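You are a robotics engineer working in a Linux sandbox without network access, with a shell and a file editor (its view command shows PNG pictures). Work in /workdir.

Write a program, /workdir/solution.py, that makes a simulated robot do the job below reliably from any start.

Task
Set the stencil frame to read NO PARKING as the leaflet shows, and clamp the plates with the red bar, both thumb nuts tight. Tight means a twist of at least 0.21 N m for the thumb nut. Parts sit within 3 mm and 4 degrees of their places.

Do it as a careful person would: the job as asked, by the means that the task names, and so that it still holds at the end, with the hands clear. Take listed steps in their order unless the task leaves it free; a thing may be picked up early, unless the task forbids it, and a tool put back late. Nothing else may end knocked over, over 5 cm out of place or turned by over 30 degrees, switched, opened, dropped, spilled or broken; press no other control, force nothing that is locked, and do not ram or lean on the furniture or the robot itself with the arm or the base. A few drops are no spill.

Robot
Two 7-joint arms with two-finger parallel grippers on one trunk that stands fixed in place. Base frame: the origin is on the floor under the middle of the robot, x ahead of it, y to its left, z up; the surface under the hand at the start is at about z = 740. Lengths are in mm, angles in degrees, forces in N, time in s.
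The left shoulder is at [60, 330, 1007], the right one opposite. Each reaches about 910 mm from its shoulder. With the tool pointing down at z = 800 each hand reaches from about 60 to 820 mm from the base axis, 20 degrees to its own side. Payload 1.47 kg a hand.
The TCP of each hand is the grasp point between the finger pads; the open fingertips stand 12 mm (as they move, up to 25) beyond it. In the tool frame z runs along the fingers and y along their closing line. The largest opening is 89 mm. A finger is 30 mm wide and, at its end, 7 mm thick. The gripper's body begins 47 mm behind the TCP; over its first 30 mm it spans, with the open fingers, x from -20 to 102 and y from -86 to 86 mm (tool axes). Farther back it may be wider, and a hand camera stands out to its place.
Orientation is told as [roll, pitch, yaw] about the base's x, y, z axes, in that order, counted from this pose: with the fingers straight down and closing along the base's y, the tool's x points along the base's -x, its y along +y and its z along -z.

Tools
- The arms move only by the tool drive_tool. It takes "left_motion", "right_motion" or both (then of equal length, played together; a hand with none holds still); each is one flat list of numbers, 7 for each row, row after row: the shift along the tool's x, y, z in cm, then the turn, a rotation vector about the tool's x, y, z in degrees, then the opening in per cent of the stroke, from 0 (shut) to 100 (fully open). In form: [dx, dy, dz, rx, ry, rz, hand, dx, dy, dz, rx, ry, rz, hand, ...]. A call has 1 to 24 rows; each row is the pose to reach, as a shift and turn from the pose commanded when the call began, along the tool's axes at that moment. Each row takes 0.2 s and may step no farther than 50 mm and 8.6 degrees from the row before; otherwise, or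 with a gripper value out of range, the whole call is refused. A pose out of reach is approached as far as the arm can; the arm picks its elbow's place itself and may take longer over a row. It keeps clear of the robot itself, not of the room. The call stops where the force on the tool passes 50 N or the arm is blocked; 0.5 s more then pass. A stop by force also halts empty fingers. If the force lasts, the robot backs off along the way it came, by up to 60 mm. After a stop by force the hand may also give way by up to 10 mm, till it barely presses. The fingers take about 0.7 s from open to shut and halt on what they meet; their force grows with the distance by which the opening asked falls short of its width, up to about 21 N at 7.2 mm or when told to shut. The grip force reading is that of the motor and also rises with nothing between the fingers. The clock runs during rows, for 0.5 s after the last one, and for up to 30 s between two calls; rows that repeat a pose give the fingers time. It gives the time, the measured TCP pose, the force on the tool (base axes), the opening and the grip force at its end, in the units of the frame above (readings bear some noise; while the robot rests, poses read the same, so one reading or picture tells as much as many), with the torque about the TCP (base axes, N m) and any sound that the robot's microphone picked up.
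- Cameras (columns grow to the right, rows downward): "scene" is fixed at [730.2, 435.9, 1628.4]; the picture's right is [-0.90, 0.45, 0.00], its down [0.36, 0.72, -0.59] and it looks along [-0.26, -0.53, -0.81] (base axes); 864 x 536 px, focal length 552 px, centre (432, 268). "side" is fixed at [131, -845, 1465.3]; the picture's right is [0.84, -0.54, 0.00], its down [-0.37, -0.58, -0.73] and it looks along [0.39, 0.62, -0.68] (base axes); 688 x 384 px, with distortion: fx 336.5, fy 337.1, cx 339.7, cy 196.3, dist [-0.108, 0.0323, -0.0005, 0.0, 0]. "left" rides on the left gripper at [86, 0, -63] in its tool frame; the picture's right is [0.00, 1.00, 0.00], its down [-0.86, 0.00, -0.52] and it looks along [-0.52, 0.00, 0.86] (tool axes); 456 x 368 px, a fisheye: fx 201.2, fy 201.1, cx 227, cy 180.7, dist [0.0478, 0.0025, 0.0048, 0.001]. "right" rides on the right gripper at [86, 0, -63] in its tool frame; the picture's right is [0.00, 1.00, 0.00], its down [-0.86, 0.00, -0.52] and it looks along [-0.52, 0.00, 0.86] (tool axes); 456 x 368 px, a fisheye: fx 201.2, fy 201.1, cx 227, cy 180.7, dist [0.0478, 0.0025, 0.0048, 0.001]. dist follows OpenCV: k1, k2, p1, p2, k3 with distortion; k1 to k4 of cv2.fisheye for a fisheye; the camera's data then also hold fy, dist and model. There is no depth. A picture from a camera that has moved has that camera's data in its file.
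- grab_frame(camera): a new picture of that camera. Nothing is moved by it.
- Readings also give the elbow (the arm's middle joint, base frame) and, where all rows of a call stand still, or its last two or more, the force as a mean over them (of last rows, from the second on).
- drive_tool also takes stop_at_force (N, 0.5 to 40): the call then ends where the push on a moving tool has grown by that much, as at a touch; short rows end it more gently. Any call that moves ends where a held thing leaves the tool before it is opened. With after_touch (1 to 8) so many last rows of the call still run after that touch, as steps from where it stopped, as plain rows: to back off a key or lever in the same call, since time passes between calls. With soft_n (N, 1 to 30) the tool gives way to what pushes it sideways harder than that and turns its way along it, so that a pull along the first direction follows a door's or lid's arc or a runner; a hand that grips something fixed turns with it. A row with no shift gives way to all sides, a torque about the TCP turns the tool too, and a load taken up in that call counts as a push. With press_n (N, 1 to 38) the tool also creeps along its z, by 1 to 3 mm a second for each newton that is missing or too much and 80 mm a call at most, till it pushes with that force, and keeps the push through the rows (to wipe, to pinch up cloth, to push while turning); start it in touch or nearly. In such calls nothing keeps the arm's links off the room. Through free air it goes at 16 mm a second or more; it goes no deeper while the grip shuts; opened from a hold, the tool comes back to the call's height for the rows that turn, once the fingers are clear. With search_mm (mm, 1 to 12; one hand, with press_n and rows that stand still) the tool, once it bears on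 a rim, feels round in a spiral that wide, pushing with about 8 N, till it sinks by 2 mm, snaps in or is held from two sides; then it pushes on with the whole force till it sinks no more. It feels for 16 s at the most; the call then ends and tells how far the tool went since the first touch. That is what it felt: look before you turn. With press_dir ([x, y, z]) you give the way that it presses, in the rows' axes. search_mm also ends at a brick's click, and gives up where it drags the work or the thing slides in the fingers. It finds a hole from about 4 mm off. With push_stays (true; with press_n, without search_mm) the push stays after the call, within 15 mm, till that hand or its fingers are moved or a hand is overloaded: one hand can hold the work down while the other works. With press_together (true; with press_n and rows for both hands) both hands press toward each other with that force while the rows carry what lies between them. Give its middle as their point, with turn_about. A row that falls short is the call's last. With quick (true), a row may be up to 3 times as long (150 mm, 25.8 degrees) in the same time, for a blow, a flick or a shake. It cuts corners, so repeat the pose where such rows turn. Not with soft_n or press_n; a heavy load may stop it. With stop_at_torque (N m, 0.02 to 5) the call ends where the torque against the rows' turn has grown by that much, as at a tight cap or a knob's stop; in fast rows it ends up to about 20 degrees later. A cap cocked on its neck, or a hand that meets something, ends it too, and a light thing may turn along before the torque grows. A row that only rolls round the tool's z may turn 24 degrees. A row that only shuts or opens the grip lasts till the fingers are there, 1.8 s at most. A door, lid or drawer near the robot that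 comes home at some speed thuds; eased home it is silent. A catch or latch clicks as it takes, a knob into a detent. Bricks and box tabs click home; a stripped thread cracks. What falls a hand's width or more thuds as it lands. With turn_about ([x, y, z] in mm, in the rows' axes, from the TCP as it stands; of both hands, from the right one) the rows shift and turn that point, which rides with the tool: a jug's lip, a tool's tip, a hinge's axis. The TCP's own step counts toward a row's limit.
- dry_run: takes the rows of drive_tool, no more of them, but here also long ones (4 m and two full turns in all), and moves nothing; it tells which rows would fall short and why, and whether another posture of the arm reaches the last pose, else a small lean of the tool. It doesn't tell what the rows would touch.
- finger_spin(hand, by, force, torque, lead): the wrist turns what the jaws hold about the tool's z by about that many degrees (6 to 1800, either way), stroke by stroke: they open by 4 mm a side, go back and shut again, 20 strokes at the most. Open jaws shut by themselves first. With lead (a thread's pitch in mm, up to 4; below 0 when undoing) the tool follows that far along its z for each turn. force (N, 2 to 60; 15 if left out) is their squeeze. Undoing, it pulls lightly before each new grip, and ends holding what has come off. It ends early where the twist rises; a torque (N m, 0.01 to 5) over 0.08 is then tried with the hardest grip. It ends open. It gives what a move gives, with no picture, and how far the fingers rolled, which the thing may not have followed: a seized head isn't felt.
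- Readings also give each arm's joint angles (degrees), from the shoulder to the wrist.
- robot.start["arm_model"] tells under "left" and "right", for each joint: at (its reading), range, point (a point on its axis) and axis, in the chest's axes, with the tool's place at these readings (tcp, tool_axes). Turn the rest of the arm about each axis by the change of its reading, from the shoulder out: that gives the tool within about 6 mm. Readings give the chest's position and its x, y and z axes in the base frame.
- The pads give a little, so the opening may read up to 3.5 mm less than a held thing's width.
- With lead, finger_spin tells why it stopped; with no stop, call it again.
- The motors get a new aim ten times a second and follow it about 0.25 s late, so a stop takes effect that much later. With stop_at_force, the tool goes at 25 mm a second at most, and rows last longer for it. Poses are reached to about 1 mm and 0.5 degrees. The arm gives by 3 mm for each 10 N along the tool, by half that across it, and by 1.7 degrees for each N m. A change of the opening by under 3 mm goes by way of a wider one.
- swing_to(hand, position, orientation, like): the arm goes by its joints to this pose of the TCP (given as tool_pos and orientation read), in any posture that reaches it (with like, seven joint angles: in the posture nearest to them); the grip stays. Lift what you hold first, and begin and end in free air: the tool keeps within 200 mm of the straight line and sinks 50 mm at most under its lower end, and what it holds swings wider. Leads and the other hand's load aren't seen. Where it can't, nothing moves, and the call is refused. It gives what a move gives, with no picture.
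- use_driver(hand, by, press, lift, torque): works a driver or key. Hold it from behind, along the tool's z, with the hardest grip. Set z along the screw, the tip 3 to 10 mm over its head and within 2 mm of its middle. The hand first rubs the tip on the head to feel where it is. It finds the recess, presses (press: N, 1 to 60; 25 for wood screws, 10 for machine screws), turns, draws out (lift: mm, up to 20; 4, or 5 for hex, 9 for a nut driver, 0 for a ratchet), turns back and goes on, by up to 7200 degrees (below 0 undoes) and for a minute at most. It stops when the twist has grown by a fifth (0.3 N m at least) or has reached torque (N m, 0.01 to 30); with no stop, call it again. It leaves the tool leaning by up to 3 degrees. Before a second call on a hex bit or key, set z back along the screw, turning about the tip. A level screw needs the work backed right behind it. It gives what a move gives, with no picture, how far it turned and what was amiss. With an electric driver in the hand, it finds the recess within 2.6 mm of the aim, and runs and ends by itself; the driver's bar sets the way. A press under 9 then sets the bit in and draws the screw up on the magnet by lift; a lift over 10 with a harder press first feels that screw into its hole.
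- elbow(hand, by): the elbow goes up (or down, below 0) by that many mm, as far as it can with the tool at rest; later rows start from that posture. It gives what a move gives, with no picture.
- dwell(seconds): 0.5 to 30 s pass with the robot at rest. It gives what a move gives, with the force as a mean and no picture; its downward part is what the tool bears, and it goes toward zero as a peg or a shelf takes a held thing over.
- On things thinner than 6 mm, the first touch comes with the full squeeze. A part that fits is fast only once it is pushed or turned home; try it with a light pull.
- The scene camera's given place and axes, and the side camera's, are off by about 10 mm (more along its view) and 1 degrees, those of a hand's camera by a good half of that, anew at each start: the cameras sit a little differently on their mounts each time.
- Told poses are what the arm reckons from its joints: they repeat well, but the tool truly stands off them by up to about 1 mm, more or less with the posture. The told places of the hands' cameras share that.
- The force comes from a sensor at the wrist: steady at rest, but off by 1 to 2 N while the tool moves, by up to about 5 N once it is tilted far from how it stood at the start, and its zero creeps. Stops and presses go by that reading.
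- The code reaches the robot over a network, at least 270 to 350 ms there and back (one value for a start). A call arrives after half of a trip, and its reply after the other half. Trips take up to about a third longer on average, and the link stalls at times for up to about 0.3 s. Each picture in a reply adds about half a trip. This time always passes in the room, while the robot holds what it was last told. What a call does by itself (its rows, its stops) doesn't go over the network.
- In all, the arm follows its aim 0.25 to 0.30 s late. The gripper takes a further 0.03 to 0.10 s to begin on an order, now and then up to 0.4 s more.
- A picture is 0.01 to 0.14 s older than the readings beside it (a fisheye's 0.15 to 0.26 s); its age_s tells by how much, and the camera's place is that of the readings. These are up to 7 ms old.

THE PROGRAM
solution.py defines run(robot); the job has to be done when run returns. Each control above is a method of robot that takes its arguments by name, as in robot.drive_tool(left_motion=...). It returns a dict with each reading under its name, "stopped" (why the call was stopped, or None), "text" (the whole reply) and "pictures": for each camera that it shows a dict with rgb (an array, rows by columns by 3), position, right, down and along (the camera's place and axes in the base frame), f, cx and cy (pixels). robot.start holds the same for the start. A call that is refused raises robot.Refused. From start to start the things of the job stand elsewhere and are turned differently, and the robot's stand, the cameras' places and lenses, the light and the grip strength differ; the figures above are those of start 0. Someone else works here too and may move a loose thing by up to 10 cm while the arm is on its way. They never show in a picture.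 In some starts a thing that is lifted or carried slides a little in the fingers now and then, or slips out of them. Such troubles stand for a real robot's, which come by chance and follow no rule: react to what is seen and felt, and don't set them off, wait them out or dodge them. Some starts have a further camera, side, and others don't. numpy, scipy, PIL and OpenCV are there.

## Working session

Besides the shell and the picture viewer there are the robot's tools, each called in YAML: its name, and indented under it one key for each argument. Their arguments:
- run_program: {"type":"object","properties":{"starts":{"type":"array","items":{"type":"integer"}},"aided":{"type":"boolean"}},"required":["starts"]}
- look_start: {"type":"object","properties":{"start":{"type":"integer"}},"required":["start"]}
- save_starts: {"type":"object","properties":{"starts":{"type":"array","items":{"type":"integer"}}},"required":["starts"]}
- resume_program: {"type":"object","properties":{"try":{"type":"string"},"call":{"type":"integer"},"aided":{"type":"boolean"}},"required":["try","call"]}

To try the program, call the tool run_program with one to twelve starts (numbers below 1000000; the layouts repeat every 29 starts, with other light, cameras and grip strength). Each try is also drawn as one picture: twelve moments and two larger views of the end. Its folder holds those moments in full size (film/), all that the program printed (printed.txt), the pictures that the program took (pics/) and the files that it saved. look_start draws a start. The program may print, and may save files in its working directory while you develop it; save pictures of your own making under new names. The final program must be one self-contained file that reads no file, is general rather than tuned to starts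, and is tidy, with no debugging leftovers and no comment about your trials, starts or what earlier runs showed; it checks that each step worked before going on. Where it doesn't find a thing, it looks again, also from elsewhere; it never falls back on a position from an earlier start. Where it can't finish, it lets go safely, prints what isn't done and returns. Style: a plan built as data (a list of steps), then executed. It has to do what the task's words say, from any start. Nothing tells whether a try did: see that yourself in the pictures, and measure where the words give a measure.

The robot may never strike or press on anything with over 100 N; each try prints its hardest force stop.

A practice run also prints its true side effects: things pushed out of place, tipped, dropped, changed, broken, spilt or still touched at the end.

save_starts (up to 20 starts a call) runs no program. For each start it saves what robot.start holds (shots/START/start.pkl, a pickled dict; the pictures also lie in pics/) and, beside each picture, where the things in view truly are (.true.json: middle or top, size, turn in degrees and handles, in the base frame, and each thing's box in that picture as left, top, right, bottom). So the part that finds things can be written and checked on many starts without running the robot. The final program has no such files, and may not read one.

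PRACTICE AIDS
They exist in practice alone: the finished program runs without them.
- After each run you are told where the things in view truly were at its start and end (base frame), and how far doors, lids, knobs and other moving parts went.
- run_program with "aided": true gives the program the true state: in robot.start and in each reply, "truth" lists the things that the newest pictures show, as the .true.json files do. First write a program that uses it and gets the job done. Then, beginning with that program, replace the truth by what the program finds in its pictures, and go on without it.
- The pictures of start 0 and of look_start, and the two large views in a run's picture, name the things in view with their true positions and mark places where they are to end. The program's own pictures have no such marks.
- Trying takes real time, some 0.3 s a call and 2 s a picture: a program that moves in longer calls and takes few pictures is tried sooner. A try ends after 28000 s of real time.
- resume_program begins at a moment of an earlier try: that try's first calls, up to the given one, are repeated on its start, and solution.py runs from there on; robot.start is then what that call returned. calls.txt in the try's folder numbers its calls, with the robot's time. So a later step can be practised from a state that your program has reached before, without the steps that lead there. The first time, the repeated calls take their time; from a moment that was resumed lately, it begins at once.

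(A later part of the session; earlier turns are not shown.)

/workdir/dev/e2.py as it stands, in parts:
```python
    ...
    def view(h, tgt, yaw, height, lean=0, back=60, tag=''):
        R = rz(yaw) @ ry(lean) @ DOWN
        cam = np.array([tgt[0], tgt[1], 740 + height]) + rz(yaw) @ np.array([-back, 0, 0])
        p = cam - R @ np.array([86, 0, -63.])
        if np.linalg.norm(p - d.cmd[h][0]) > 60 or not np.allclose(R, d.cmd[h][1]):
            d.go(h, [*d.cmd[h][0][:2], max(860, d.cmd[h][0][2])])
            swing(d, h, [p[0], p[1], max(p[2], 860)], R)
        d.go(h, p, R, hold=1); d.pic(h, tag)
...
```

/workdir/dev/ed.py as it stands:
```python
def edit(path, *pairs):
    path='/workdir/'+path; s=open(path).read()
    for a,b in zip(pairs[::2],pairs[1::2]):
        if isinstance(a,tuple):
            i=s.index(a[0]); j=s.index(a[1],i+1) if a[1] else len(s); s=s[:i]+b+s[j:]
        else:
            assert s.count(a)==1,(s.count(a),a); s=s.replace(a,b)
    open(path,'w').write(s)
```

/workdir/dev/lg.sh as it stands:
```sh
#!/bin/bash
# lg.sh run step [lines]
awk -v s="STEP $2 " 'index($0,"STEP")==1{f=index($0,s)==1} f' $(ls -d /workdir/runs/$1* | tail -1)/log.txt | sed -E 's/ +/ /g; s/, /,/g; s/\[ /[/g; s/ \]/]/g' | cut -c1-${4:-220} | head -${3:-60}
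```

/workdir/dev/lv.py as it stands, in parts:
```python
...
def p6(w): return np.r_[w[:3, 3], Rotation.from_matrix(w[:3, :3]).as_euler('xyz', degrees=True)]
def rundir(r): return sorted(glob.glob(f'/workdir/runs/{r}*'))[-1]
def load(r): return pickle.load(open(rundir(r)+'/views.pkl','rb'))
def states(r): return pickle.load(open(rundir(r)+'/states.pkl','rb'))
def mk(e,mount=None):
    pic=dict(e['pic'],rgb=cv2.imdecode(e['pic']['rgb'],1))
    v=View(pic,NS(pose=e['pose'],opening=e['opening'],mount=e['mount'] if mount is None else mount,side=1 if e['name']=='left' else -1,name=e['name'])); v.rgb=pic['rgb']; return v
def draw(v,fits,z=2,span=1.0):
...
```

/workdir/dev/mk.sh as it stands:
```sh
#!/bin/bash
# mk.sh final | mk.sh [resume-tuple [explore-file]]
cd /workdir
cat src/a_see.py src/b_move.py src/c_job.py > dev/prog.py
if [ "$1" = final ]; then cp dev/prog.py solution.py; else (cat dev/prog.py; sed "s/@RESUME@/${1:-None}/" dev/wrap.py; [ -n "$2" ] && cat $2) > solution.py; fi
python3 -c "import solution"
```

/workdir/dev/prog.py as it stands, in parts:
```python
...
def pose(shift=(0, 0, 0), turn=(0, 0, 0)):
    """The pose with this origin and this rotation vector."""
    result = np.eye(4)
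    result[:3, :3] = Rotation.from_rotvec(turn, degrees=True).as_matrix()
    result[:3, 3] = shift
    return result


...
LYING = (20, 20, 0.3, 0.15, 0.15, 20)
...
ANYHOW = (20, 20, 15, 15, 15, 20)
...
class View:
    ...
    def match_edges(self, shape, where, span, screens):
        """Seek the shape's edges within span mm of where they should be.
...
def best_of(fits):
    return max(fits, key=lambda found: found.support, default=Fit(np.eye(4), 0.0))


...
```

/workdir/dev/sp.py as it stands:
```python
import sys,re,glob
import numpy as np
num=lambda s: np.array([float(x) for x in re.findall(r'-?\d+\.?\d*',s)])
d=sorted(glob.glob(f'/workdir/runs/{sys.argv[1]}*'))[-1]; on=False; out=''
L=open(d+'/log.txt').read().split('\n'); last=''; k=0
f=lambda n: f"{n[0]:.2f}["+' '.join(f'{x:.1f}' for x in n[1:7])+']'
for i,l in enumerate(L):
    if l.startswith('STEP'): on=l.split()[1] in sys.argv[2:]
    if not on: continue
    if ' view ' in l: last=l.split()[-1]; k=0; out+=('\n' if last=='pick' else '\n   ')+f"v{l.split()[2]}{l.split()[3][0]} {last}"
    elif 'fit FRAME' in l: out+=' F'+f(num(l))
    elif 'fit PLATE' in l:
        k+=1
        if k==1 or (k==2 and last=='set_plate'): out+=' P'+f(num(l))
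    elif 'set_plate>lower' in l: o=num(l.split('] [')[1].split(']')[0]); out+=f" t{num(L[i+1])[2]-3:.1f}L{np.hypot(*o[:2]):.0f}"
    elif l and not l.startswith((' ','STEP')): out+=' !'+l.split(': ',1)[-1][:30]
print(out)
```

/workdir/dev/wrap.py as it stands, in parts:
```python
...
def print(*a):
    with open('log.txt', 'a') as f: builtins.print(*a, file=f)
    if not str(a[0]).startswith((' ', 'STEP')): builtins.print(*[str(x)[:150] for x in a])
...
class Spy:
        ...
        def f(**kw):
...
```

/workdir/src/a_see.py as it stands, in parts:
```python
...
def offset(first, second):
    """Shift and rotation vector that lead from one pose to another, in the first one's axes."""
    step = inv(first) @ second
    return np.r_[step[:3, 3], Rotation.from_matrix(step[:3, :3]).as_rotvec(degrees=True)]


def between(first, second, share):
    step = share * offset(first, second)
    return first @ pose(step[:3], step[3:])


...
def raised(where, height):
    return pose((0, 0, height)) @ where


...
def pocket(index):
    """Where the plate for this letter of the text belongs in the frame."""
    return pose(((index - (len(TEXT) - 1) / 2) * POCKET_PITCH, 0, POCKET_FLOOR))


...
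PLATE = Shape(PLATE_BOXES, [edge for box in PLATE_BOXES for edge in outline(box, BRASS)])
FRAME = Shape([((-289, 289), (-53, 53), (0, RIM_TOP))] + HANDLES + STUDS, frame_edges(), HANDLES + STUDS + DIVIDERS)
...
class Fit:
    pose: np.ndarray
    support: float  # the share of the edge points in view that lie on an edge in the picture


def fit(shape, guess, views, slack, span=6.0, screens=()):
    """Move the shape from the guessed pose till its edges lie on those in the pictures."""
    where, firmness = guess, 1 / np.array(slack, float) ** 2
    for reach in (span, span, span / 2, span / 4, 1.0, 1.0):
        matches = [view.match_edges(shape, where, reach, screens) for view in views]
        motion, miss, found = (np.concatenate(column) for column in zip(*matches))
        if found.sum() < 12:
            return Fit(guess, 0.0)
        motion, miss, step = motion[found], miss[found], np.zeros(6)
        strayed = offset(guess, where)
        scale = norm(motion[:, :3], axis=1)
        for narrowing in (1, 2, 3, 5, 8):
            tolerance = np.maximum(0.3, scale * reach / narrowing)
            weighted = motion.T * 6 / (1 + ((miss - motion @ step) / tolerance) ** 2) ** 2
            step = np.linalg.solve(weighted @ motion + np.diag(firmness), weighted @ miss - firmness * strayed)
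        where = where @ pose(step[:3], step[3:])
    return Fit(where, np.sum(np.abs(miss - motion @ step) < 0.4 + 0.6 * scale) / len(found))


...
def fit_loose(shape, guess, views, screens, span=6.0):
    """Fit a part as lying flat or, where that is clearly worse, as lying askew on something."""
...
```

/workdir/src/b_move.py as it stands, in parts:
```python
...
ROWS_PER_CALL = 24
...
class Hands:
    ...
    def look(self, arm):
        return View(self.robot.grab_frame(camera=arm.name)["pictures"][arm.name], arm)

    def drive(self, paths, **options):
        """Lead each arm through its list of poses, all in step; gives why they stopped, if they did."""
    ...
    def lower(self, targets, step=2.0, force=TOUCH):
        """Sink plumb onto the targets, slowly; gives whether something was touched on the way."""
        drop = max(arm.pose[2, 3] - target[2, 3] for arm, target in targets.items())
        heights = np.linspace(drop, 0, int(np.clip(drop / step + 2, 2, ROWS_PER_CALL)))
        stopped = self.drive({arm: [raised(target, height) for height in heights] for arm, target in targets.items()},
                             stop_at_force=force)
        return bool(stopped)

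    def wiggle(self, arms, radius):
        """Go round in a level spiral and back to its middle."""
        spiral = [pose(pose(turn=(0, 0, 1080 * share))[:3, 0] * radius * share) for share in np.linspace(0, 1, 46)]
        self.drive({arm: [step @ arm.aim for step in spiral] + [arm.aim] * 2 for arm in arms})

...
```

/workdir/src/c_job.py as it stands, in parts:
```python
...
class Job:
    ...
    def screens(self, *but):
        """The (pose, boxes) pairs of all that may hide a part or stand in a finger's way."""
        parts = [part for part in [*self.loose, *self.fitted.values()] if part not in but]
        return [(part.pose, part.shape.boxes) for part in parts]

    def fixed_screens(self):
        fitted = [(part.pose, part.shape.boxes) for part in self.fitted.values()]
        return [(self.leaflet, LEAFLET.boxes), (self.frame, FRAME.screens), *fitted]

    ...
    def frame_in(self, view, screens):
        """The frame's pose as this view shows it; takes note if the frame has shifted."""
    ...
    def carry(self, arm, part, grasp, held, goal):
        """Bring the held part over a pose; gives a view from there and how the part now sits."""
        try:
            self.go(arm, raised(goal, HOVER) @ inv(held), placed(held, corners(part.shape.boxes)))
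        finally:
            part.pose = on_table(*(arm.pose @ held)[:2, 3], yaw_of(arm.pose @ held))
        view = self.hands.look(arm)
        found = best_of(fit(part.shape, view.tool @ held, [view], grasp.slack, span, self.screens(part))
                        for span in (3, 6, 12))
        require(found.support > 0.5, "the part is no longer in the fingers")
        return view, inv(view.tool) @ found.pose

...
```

View /workdir/v/a.png

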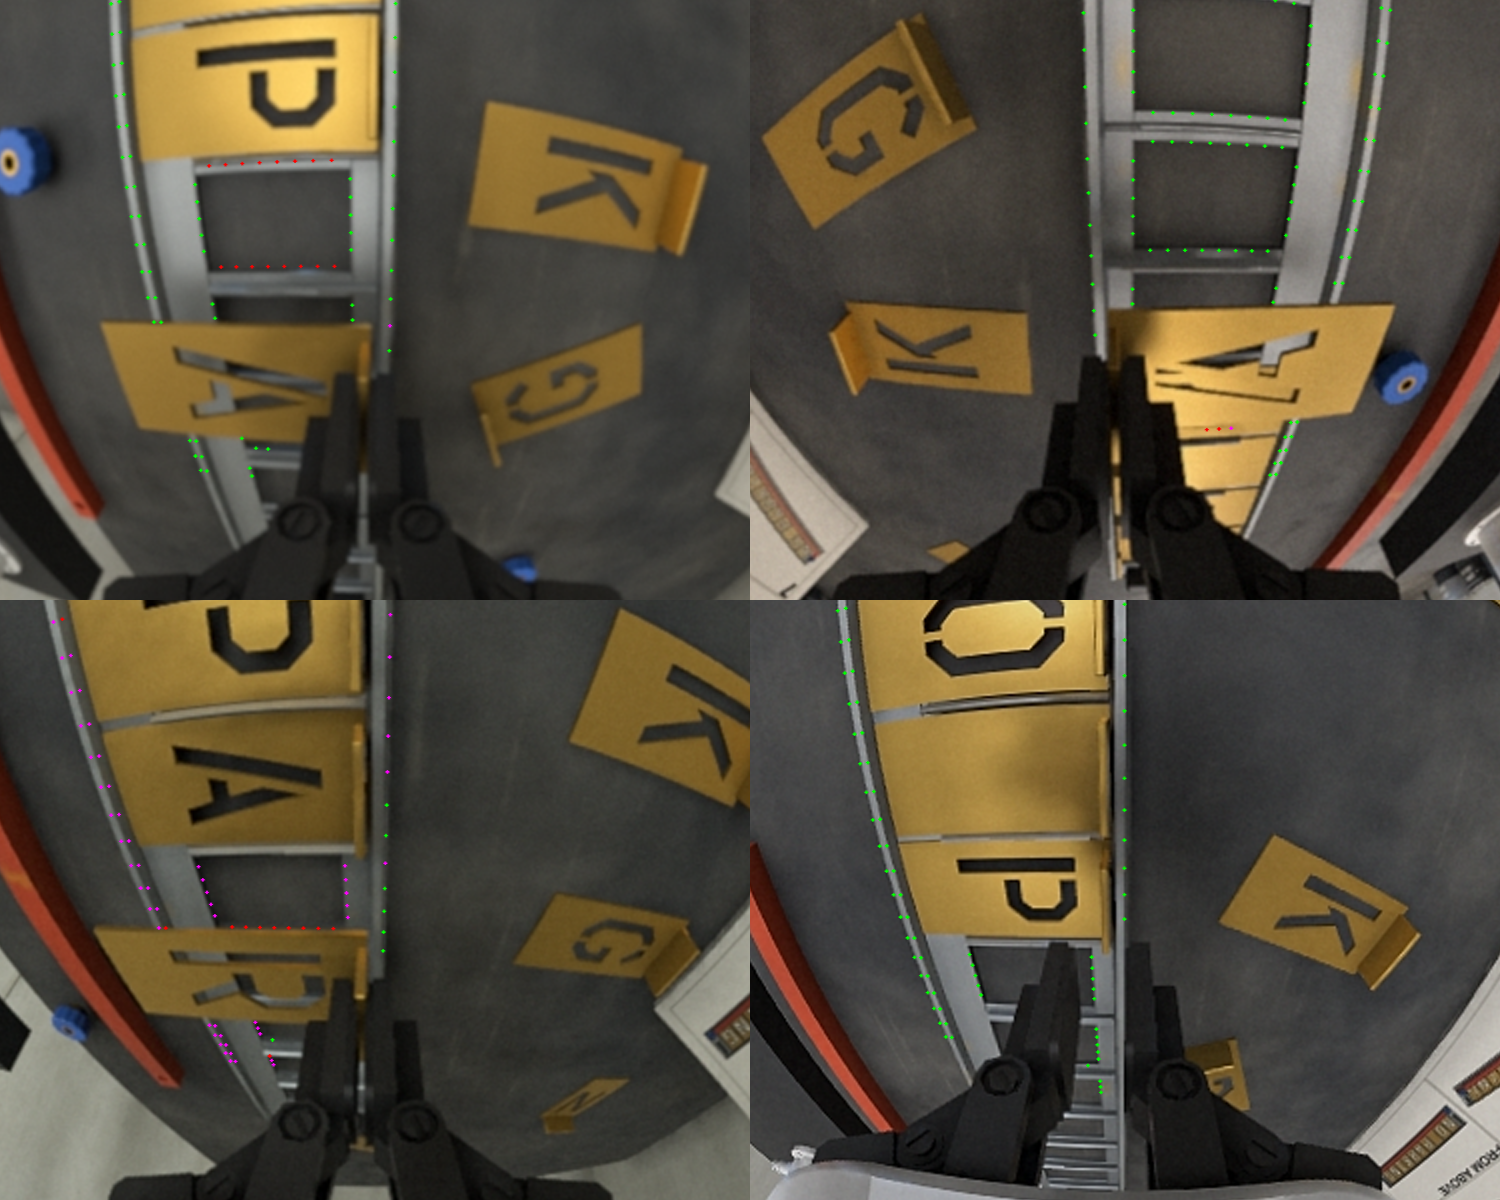

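```bash
cd /workdir && cat > dev/e4.py <<'EOF'
from ed import edit
edit('src/c_job.py',
'''        view = self.hands.look(arm)
        goal = self.frame_in(view, self.screens()) @ pocket(index)
        found = fit_loose(PLATE, plate.pose, [view], self.fixed_screens(), 4)
        plate.pose''','''        found = fit_loose(PLATE, goal, [self.hands.look(arm)], self.fixed_screens(), 4)
        plate.pose''')
edit('src/a_see.py',
'''that lie on an edge in the picture
''','''that lie on an edge in the picture
    crosswise: int = 0  # how many of these tell the place along the part's x
''',
'''    return Fit(where, np.sum(np.abs(miss - motion @ step) < 0.4 + 0.6 * scale) / len(found))''',
'''    agree = np.abs(miss - motion @ step) < 0.4 + 0.6 * scale
    return Fit(where, agree.sum() / len(found), np.sum(agree & (np.abs(motion[:, 0]) > 0.7 * scale)))''')
edit('src/b_move.py',
('        heights = np.linspace(drop','    def wiggle'),'''        heights = np.linspace(drop, 0, int(np.clip(drop / step + 2, 2, ROWS_PER_CALL - 1)))
        paths = {arm: [between(arm.aim, raised(target, drop), 0.5)] + [raised(target, height) for height in heights]
                 for arm, target in targets.items()}
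        return bool(self.drive(paths, stop_at_force=force))

''')
EOF
cd dev; python3 e4.py; ./mk.sh; cat > t9.py <<'EOF'
from lv import *
for d in sorted(glob.glob('/workdir/runs/01[14]*')):
    r=d.split('/')[-1]; L=load(r); S=states(r); F=S[2]['frame']; out=[]
    for n in range(2,12):
        if n not in S: continue
        es=[e for e in L if e['call']>S[n]['calls'] and e['who']=='carry' and any(f[0]=='FRAME' for f in e['fits'])]
        if not es: continue
        e=es[0]; f=[f for f in e['fits'] if f[0]=='FRAME'][0]; v=mk(e)
        scr=[(F@pocket(i),PLATE.boxes) for i in range(n-2)]+f[6][-1:]
        g=fit(FRAME,F,[v],f[4],4,scr); out.append(f"{e['name'][0]}{offset(F,g.pose)[0]:.1f}/{g.crosswise}")
    print(r[2:].replace('_start',':'),*out)
ims=[]
for r,k in (('014_start6',47),('014_start6',50),('014_start6',51)):
    e=load(r)[k]; v=mk(e); f=[f for f in e['fits'] if f[0]=='PLATE'][0]
    ims.append(draw(v,[(PLATE,f[2],f[6])],3)[330:780,520:1070])
cv2.imwrite('/workdir/v/a.png',np.hstack(ims))
EOF
python3 t9.py; grep -h "^ mounts" ../runs/014_start{8,5}/log.txt
```

```text
1:10 l0.5/33 r-0.4/34 l0.4/33 l0.2/16 r-0.9/48 l0.2/16 r1.1/16 r1.4/16 r1.2/16 r-1.4/30
1:14 l0.7/33 r0.9/16 l0.4/37 l0.5/34 r0.7/16 l0.3/16 l0.4/32 r-0.3/24 r0.9/16 r0.7/16
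1:17 l0.1/58 r0.5/16
1:2 l0.6/34 r-1.4/38 r-1.4/32 l0.6/16 r-1.4/39 l0.2/48 r-1.8/38 r-1.4/32 r2.1/16 r1.9/16
1:21 l0.8/24 r-0.4/16 l0.4/32 l0.1/34 r-0.2/16 l0.2/34 l-0.3/48 r-0.2/16 r0.6/46 r-0.1/16
1:24 r-0.2/38 r0.7/16 l0.1/16 l-0.1/16 r-0.2/38 l-0.0/16 l-0.3/16 r-0.2/32 l-0.4/16 l-0.3/16
1:28 l0.6/34 r-1.4/38 r-1.4/32 l0.6/16 r-1.4/39 l0.2/48 r-1.8/38 r-1.4/32 r2.1/16 r1.9/16
1:5 l0.5/46 r-0.6/41 l1.1/43 l1.4/40 r1.7/16 l-0.1/8
4:1 l-0.4/58 r0.3/16 l-0.2/48 l-0.2/16 r0.4/16 l0.1/47 r0.5/27 r0.1/16 r-0.0/46 r0.0/16
4:11 l0.2/38 l0.3/48 l0.0/40 l0.1/39 r1.1/14 l-0.0/40 l0.2/40 r0.9/16 r0.8/16 r0.4/16
4:12 l0.2/40 r-0.2/40 l-0.0/40 l-0.3/16 r0.7/16 l-0.1/40 r0.7/16 r-0.5/32 r-0.5/46 r-0.8/30
4:13 l0.8/46 r1.6/16 l-0.4/34 l0.8/16 r1.4/16 l-0.5/32 r1.2/16 r-0.9/31 r1.4/16 r-1.3/30
4:17 l-0.4/58 r0.3/16 l-0.2/48 l-0.2/16 r0.4/16 l0.1/47 r0.5/27 r0.1/16 r-0.0/46 r0.0/16
4:3 l0.7/44 r0.5/16 l0.7/35 l-0.3/16 r0.4/16 l0.2/16 l0.5/34 r0.3/16 r0.4/16 r-0.9/30
4:4 l0.6/40 r0.3/32 l0.4/48 l1.3/39 r0.0/16 l0.5/46 r-0.1/16 r0.1/16 r1.1/46 r0.4/30
4:5 l0.7/46 r-0.6/37 l0.9/42 l1.2/40 r1.7/16 l0.5/0
4:6 l0.7/24 r0.6/35 l0.5/16 l0.3/16 r0.6/16 l0.3/40 l0.3/24 r-1.5/30 r0.7/16 r-1.7/30
4:7 l-0.6/33 r-0.1/16 l-0.5/32 l-0.7/34 r0.1/16 l-0.7/35 r-0.4/40 r-0.5/32 r-0.4/46 r0.4/16
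4:8 l0.3/32 r3.0/16 l0.2/32 l0.5/32 r2.9/14
4:9 l-1.6/40 r1.4/16 l-1.6/40 l-1.7/40 r1.4/16 l-1.9/40 l-1.5/40 r-0.6/32 r-0.6/46 r-0.8/30
 mounts [2.71 2.56 5.48 0.15 0.56 0.56] [ 3.6   0.54  0.76  0.6  -0.18 -0.4 ]
 mounts [ 3.94 -4.92 -4.28 -0.09 -0.01 -0.1 ] [-1.45  4.42 -3.12  0.35  0.44  0.29]
```

View /workdir/v/a.png

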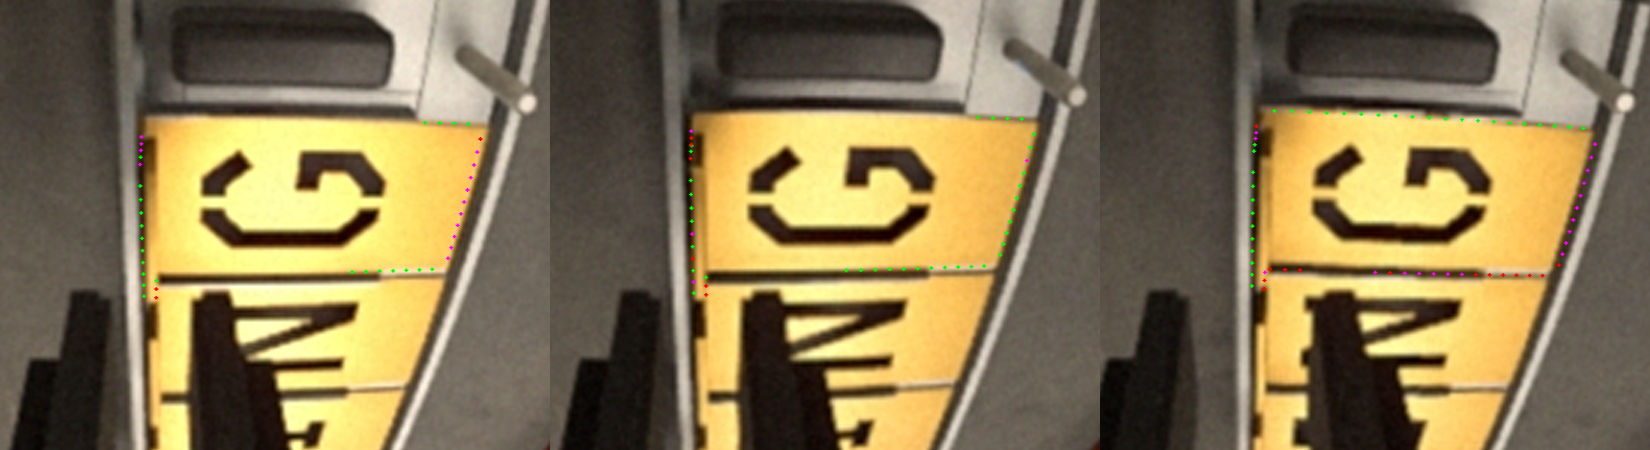

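```bash
cd /workdir/dev && python3 - <<'EOF'
from ed import edit
edit('dev/lv.py',"def rundir(r): return sorted(glob.glob(f'/workdir/runs/{r}*'))[-1]","def rundir(r): return sorted(glob.glob(f'/workdir/runs/{r}*'))[0]")
edit('dev/sp.py',"}*'))[-1]","}*'))[0]")
edit('dev/lg.sh',"| tail -1)","| head -1)")
EOF
cat > t10.py <<'EOF'
from lv import *
import prog
def fitb(shape, guess, views, slack, span=6.0, screens=(), B=0.5):
    where, firmness = guess, 1 / np.array([*slack,B], float) ** 2
    for reach in (span, span, span / 2, span / 4, 1.5, 1.5):
        matches = [view.match_edges(shape, where, reach, screens) for view in views]
        motion, miss, found = (np.concatenate(column) for column in zip(*matches))
        if found.sum() < 12: return Fit(guess, 0.0)
        motion, miss, step = np.c_[motion[found],np.ones(found.sum())], miss[found], np.zeros(7)
        strayed = np.r_[offset(guess, where),0]
        scale = norm(motion[:, :3], axis=1)
        for narrowing in (1, 2, 3, 5, 8):
            tolerance = np.maximum(0.3, scale * reach / narrowing)
            weighted = motion.T * 6 / (1 + ((miss - motion @ step) / tolerance) ** 2) ** 2
            step = np.linalg.solve(weighted @ motion + np.diag(firmness), weighted @ miss - firmness * strayed)
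        where = where @ pose(step[:3], step[3:6])
    return Fit(where, np.sum(np.abs(miss - motion @ step) < 0.4 + 0.6 * scale) / len(found), step[6])
if __name__=='__main__':
  H=[];A=[];N=[]
  for d in sorted(glob.glob('/workdir/runs/01[14]*')):
    r=d.split('/')[-1]; L=load(r); bl={'left':[],'right':[]}
    for i,e in enumerate(L):
        fs=[f for f in e['fits'] if f[0]=='PLATE']
        if not fs: continue
        f=fs[0]; v=mk(e)
        if e['who']=='pick' and f[3]>.9: bl[e['name']].append(fitb(PLATE,f[1],[v],*f[4:]).crosswise)
        if e['who']=='carry' and f[4][0]==5: H.append([offset(f[1],f[2]),offset(f[1],fitb(PLATE,f[1],[v],*f[4:]).pose)])
        if e['who']=='set_plate':
            row=[]
            for F in (fit,fitb):
                a=F(PLATE,f[1],[v],LYING,4,f[6]); b=max(F(PLATE,f[1]@pose((-s*2,0,3.2),(0,s*8,0)),[v],LYING,4,f[6]).support for s in (-1,1))
                c=best_of(F(PLATE,g,[v],ANYHOW,k,f[6]) for g in (f[1],a.pose) for k in (2.4,6))
                row+=[a.support,b,c.support,*offset(f[1],c.pose)[2:5]]
            A.append(row); N.append(f'{r[2:]}:{i}')
    print('%.1f/%.1f'%(np.median(bl['left']),np.median(bl['right'])),end=' ')
  H=np.array(H); print('\nheld 68%',np.percentile(np.abs(H),68,axis=0))
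  A=np.array(A); print(len(A))
  for n,a in zip(N,A):
    if abs(a[5])>4.5 or abs(a[11])>4.5 or a[0]<.7 or a[6]<.8 or a[7]>a[6]+.03: print(n,a[:6].round(2),a[6:].round(2))
EOF
python3 t10.py
```

```text
0.1/0.0 0.2/0.1 0.1/-0.1 0.2/0.2 0.1/0.1 0.2/-0.0 0.2/-0.1 0.2/-0.2 0.3/0.1 0.2/-0.0 0.1/0.1 -0.2/0.0 0.1/-0.1 0.2/0.0 0.2/0.1 0.2/-0.1 0.1/0.1 0.0/0.0 0.1/-0.1 -0.1/0.1 
held 68% [[0.62 0.44 0.52 0.26 0.47 0.12]
 [0.67 0.4  0.67 0.27 0.49 0.13]]
211
1_start10:17 [ 0.71  0.54  0.79  1.44  0.39 -0.51] [ 0.73  0.55  0.91  1.96  0.58 -1.94]
1_start28:20 [ 0.8   0.56  0.89  0.45  0.19 -3.93] [ 0.77  0.79  0.89 -1.17 -1.25 -3.62]
1_start28:26 [  0.7    0.92   0.93   4.69   0.98 -10.19] [  0.74   0.92   0.92   3.28   0.14 -10.39]
1_start28:35 [ 0.81  0.58  0.91  0.64  0.43 -3.28] [ 0.83  0.87  0.91  0.2   0.32 -3.51]
1_start5:24 [ 0.9   0.59  0.85  1.   -0.46  0.1 ] [ 0.79  0.61  0.87  0.87 -0.5  -0.1 ]
4_start1:21 [ 0.7   0.81  0.94  1.66 -0.45  0.02] [ 0.9   0.81  0.94  1.04 -0.52 -0.27]
4_start12:36 [ 0.72  0.56  0.9   2.42  0.88 -2.02] [ 0.76  0.62  0.89  1.66  0.79 -2.19]
4_start13:48 [ 0.87  0.8   0.93 -0.4  -0.72  5.03] [ 0.85  0.79  1.   -0.38 -1.49  3.61]
4_start4:15 [ 0.6   0.97  0.97  4.89  0.35 -8.71] [ 0.79  0.97  0.97  5.02  0.39 -8.59]
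4_start4:18 [ 0.91  0.55  0.85  1.   -0.25  0.27] [ 0.8   0.71  0.83  0.24 -0.36 -0.14]
4_start5:21 [0.63 0.77 0.89 1.89 0.01 0.21] [ 0.72  0.69  0.89  1.61 -0.05 -0.03]
4_start5:36 [0.8  1.   0.89 3.47 0.07 8.59] [0.8  1.   0.89 3.5  0.09 8.59]
4_start6:41 [ 0.83  0.69  0.92  3.14  1.44 -2.33] [ 0.78  0.71  0.93  3.69  1.54 -2.12]
4_start6:47 [ 0.61  0.68  0.88  2.58  0.12 -1.78] [ 0.71  0.7   0.89  1.83 -0.25 -1.84]
4_start6:50 [ 0.73  0.7   0.9   2.15 -0.83 -2.95] [ 0.76  0.7   0.91  2.31 -0.89 -1.27]
4_start6:53 [ 0.64  0.65  0.91  4.35  1.43 -3.44] [ 0.79  0.69  0.92  4.38  1.49 -3.43]
4_start6:56 [ 0.72  0.72  0.93  4.11  1.73 -2.9 ] [ 0.78  0.76  0.92  3.94  1.75 -3.04]
4_start6:59 [ 0.67  0.77  0.96  4.39  1.64 -3.5 ] [ 0.8   0.78  0.96  4.78  1.56 -3.13]
4_start6:62 [ 0.7   0.71  0.87  3.87  1.51 -2.98] [ 0.74  0.69  0.89  6.59  3.24 -2.88]
4_start6:75 [ 0.86  0.6   0.91 -1.69 -1.85  4.42] [0.86 0.75 0.89 0.94 0.   4.56]
4_start8:31 [ 0.68  0.87  0.93  6.87  1.12 -8.75] [ 0.72  0.91  0.9   5.72  0.89 -9.42]
4_start8:34 [ 0.7   0.93  1.    6.23  1.1  -8.62] [ 0.72  1.    1.    5.91  1.04 -8.8 ]
4_start8:39 [ 0.7   0.96  0.95  5.16  0.5  -7.86] [ 0.72  0.93  0.95  5.16  0.49 -7.88]
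4_start9:30 [ 0.77  0.59  0.84 -1.32 -1.1  -3.33] [ 0.77  0.77  0.89 -0.24 -0.42 -2.93]
4_start9:36 [0.79 0.68 0.8  0.8  0.48 0.23] [0.79 0.81 0.85 1.48 0.77 0.05]
```

```bash
cd /workdir && dev/lg.sh 014_start5 6 200 170 | grep -v -e miss -e ' fit ' | head -24; python3 dev/lv.py 014_start5 22 26 ; grep -h "^ parts" runs/014_start5/log.txt
```

```text
STEP 6 set plate 5,'A' after call 78 t=162.2 real=267
 c79 t166.8 drive park>travel>follow l [390.1,428.4,910.3] [-0.1,-0.2,136.7] F[0.3,0.2,0.3] T[-0.03,0.05,0.0] o14.1/0.0 q[20 -25 -35 146 -17 55 -46] 
 c80 t170.3 drive go>travel>follow r [756.9,-387.4,814.4] [-1.4,-0.7,-73.0] F[-0.6,0.2,-0.5] T[-0.03,-0.08,-0.01] o22.0/0.0 q[-9 60 9 50 -10 71 -108] 
 c81 view 22 right pick
 c82 t172.6 drive go>travel>follow r [696.2,-399.3,910.0] [0.1,0.2,-74.5] F[0.0,0.4,-0.9] T[-0.06,0.01,0.01] o88.9/0.0 q[-14 37 11 75 -7 69 -108] 
 c83 view 23 right look_round
set plate 5,'A': the part does not lie where it was seen
 c84 t183.5 drive go>travel>follow r [798.7,-321.5,816.5] [-0.3,25.0,-162.3] F[-0.1,0.3,-0.5] T[-0.05,-0.04,-0.02] o51.9/0.0 q[-1 48 0 80 16 29 -31] 
 c85 view 24 right pick
 c86 t186.8 drive pick>take>lower r [797.8,-319.5,772.0] [-0.3,25.1,-162.6] F[-0.8,0.1,-0.3] T[-0.02,-0.13,-0.01] o51.7/0.2 q[-1 53 1 80 16 24 -31] 
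 c87 t188.3 drive pick>take>set_grip r [797.9,-320.1,771.9] [-0.3,25.1,-162.6] F[-0.6,0.5,-0.4] T[0.02,-0.11,-0.01] o38.1/28.2 q[-1 53 2 80 16 24 -31] 
 c88 t189.7 drive lift>move>follow r [796.8,-320.3,816.3] [-0.3,25.0,-162.6] F[-0.7,0.5,-1.1] T[-0.05,-0.12,-0.04] o38.1/27.6 q[-1 48 1 81 15 28 -30] 
 c89 t192.8 drive go>travel>follow r [465.1,-148.2,816.7] [0.0,25.0,-135.2] F[-0.6,0.4,-0.7] T[-0.03,-0.09,-0.04] o38.1/27.8 q[-15 5 43 149 50 5 -66] 
 c90 view 25 right carry
 c91 t194.7 drive fetch>move>follow r [462.8,-149.9,789.4] [-0.5,32.2,-135.3] F[-0.7,-0.2,0.7] T[-0.1,-0.04,-0.03] o38.1/28.2 q[-16 15 45 139 116 1 -136] 
 c92 t196.5 drive set_plate>fetch>lower r [463.1,-150.3,786.7] [-0.4,32.4,-135.3] F[-0.8,0.4,0.0] T[-0.02,-0.06,-0.04] o38.1/27.6 q[-14 15 42 139 119 1 -139] STOP stopped
 c93 t197.9 drive fetch>let_go>set_grip r [462.6,-150.4,786.7] [-0.4,32.4,-135.3] F[-0.7,0.0,0.1] T[0.0,-0.08,-0.02] o51.9/0.1 q[-14 15 42 139 119 1 -139] 
 c94 t199.4 drive lift>move>follow r [462.6,-151.0,831.7] [-0.5,32.3,-135.3] F[-0.6,0.0,-0.6] T[0.04,-0.11,-0.03] o51.9/0.1 q[-27 2 56 147 86 8 -100] 
 c95 t203.1 drive go>travel>follow r [470.3,-143.1,818.1] [0.0,-0.1,-45.4] F[-0.4,0.1,-0.7] T[0.0,-0.04,0.01] o22.0/0.1 q[-20 14 44 132 -16 40 -99] 
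 c96 view 26 right pick
 c97 t205.6 drive go>travel>follow r [438.7,-174.2,910.0] [0.1,-0.2,-47.6] F[0.1,0.2,-0.5] T[-0.02,0.04,0.0] o88.9/0.0 q[-24 -11 46 135 9 53 -117] 
 c98 view 27 right look_round
set plate 5,'A': the part does not lie where it was seen
 c99 t211.1 drive go>travel>follow r [471.2,-142.2,832.3] [-0.3,0.4,-45.1] F[-0.1,0.2,-0.4] T[-0.02,0.0,0.0] o21.6/0.1 q[-22 13 46 130 -13 42 -101] 
 parts [('P', 576, 264, 35), ('N', 715, 148, 73), ('R', 701, 261, 166), ('I', 620, -548, -122), (' ', 699, 25, -61), ('N', 813, -426, 163), ('A', 715, -401, -73), ('K', 722, -86, -100), ('G', 727, -200, -100), ('O', 725, -299, -75), ('nut', 397, -283, 0), ('nut', 497, 223, 0)]
```

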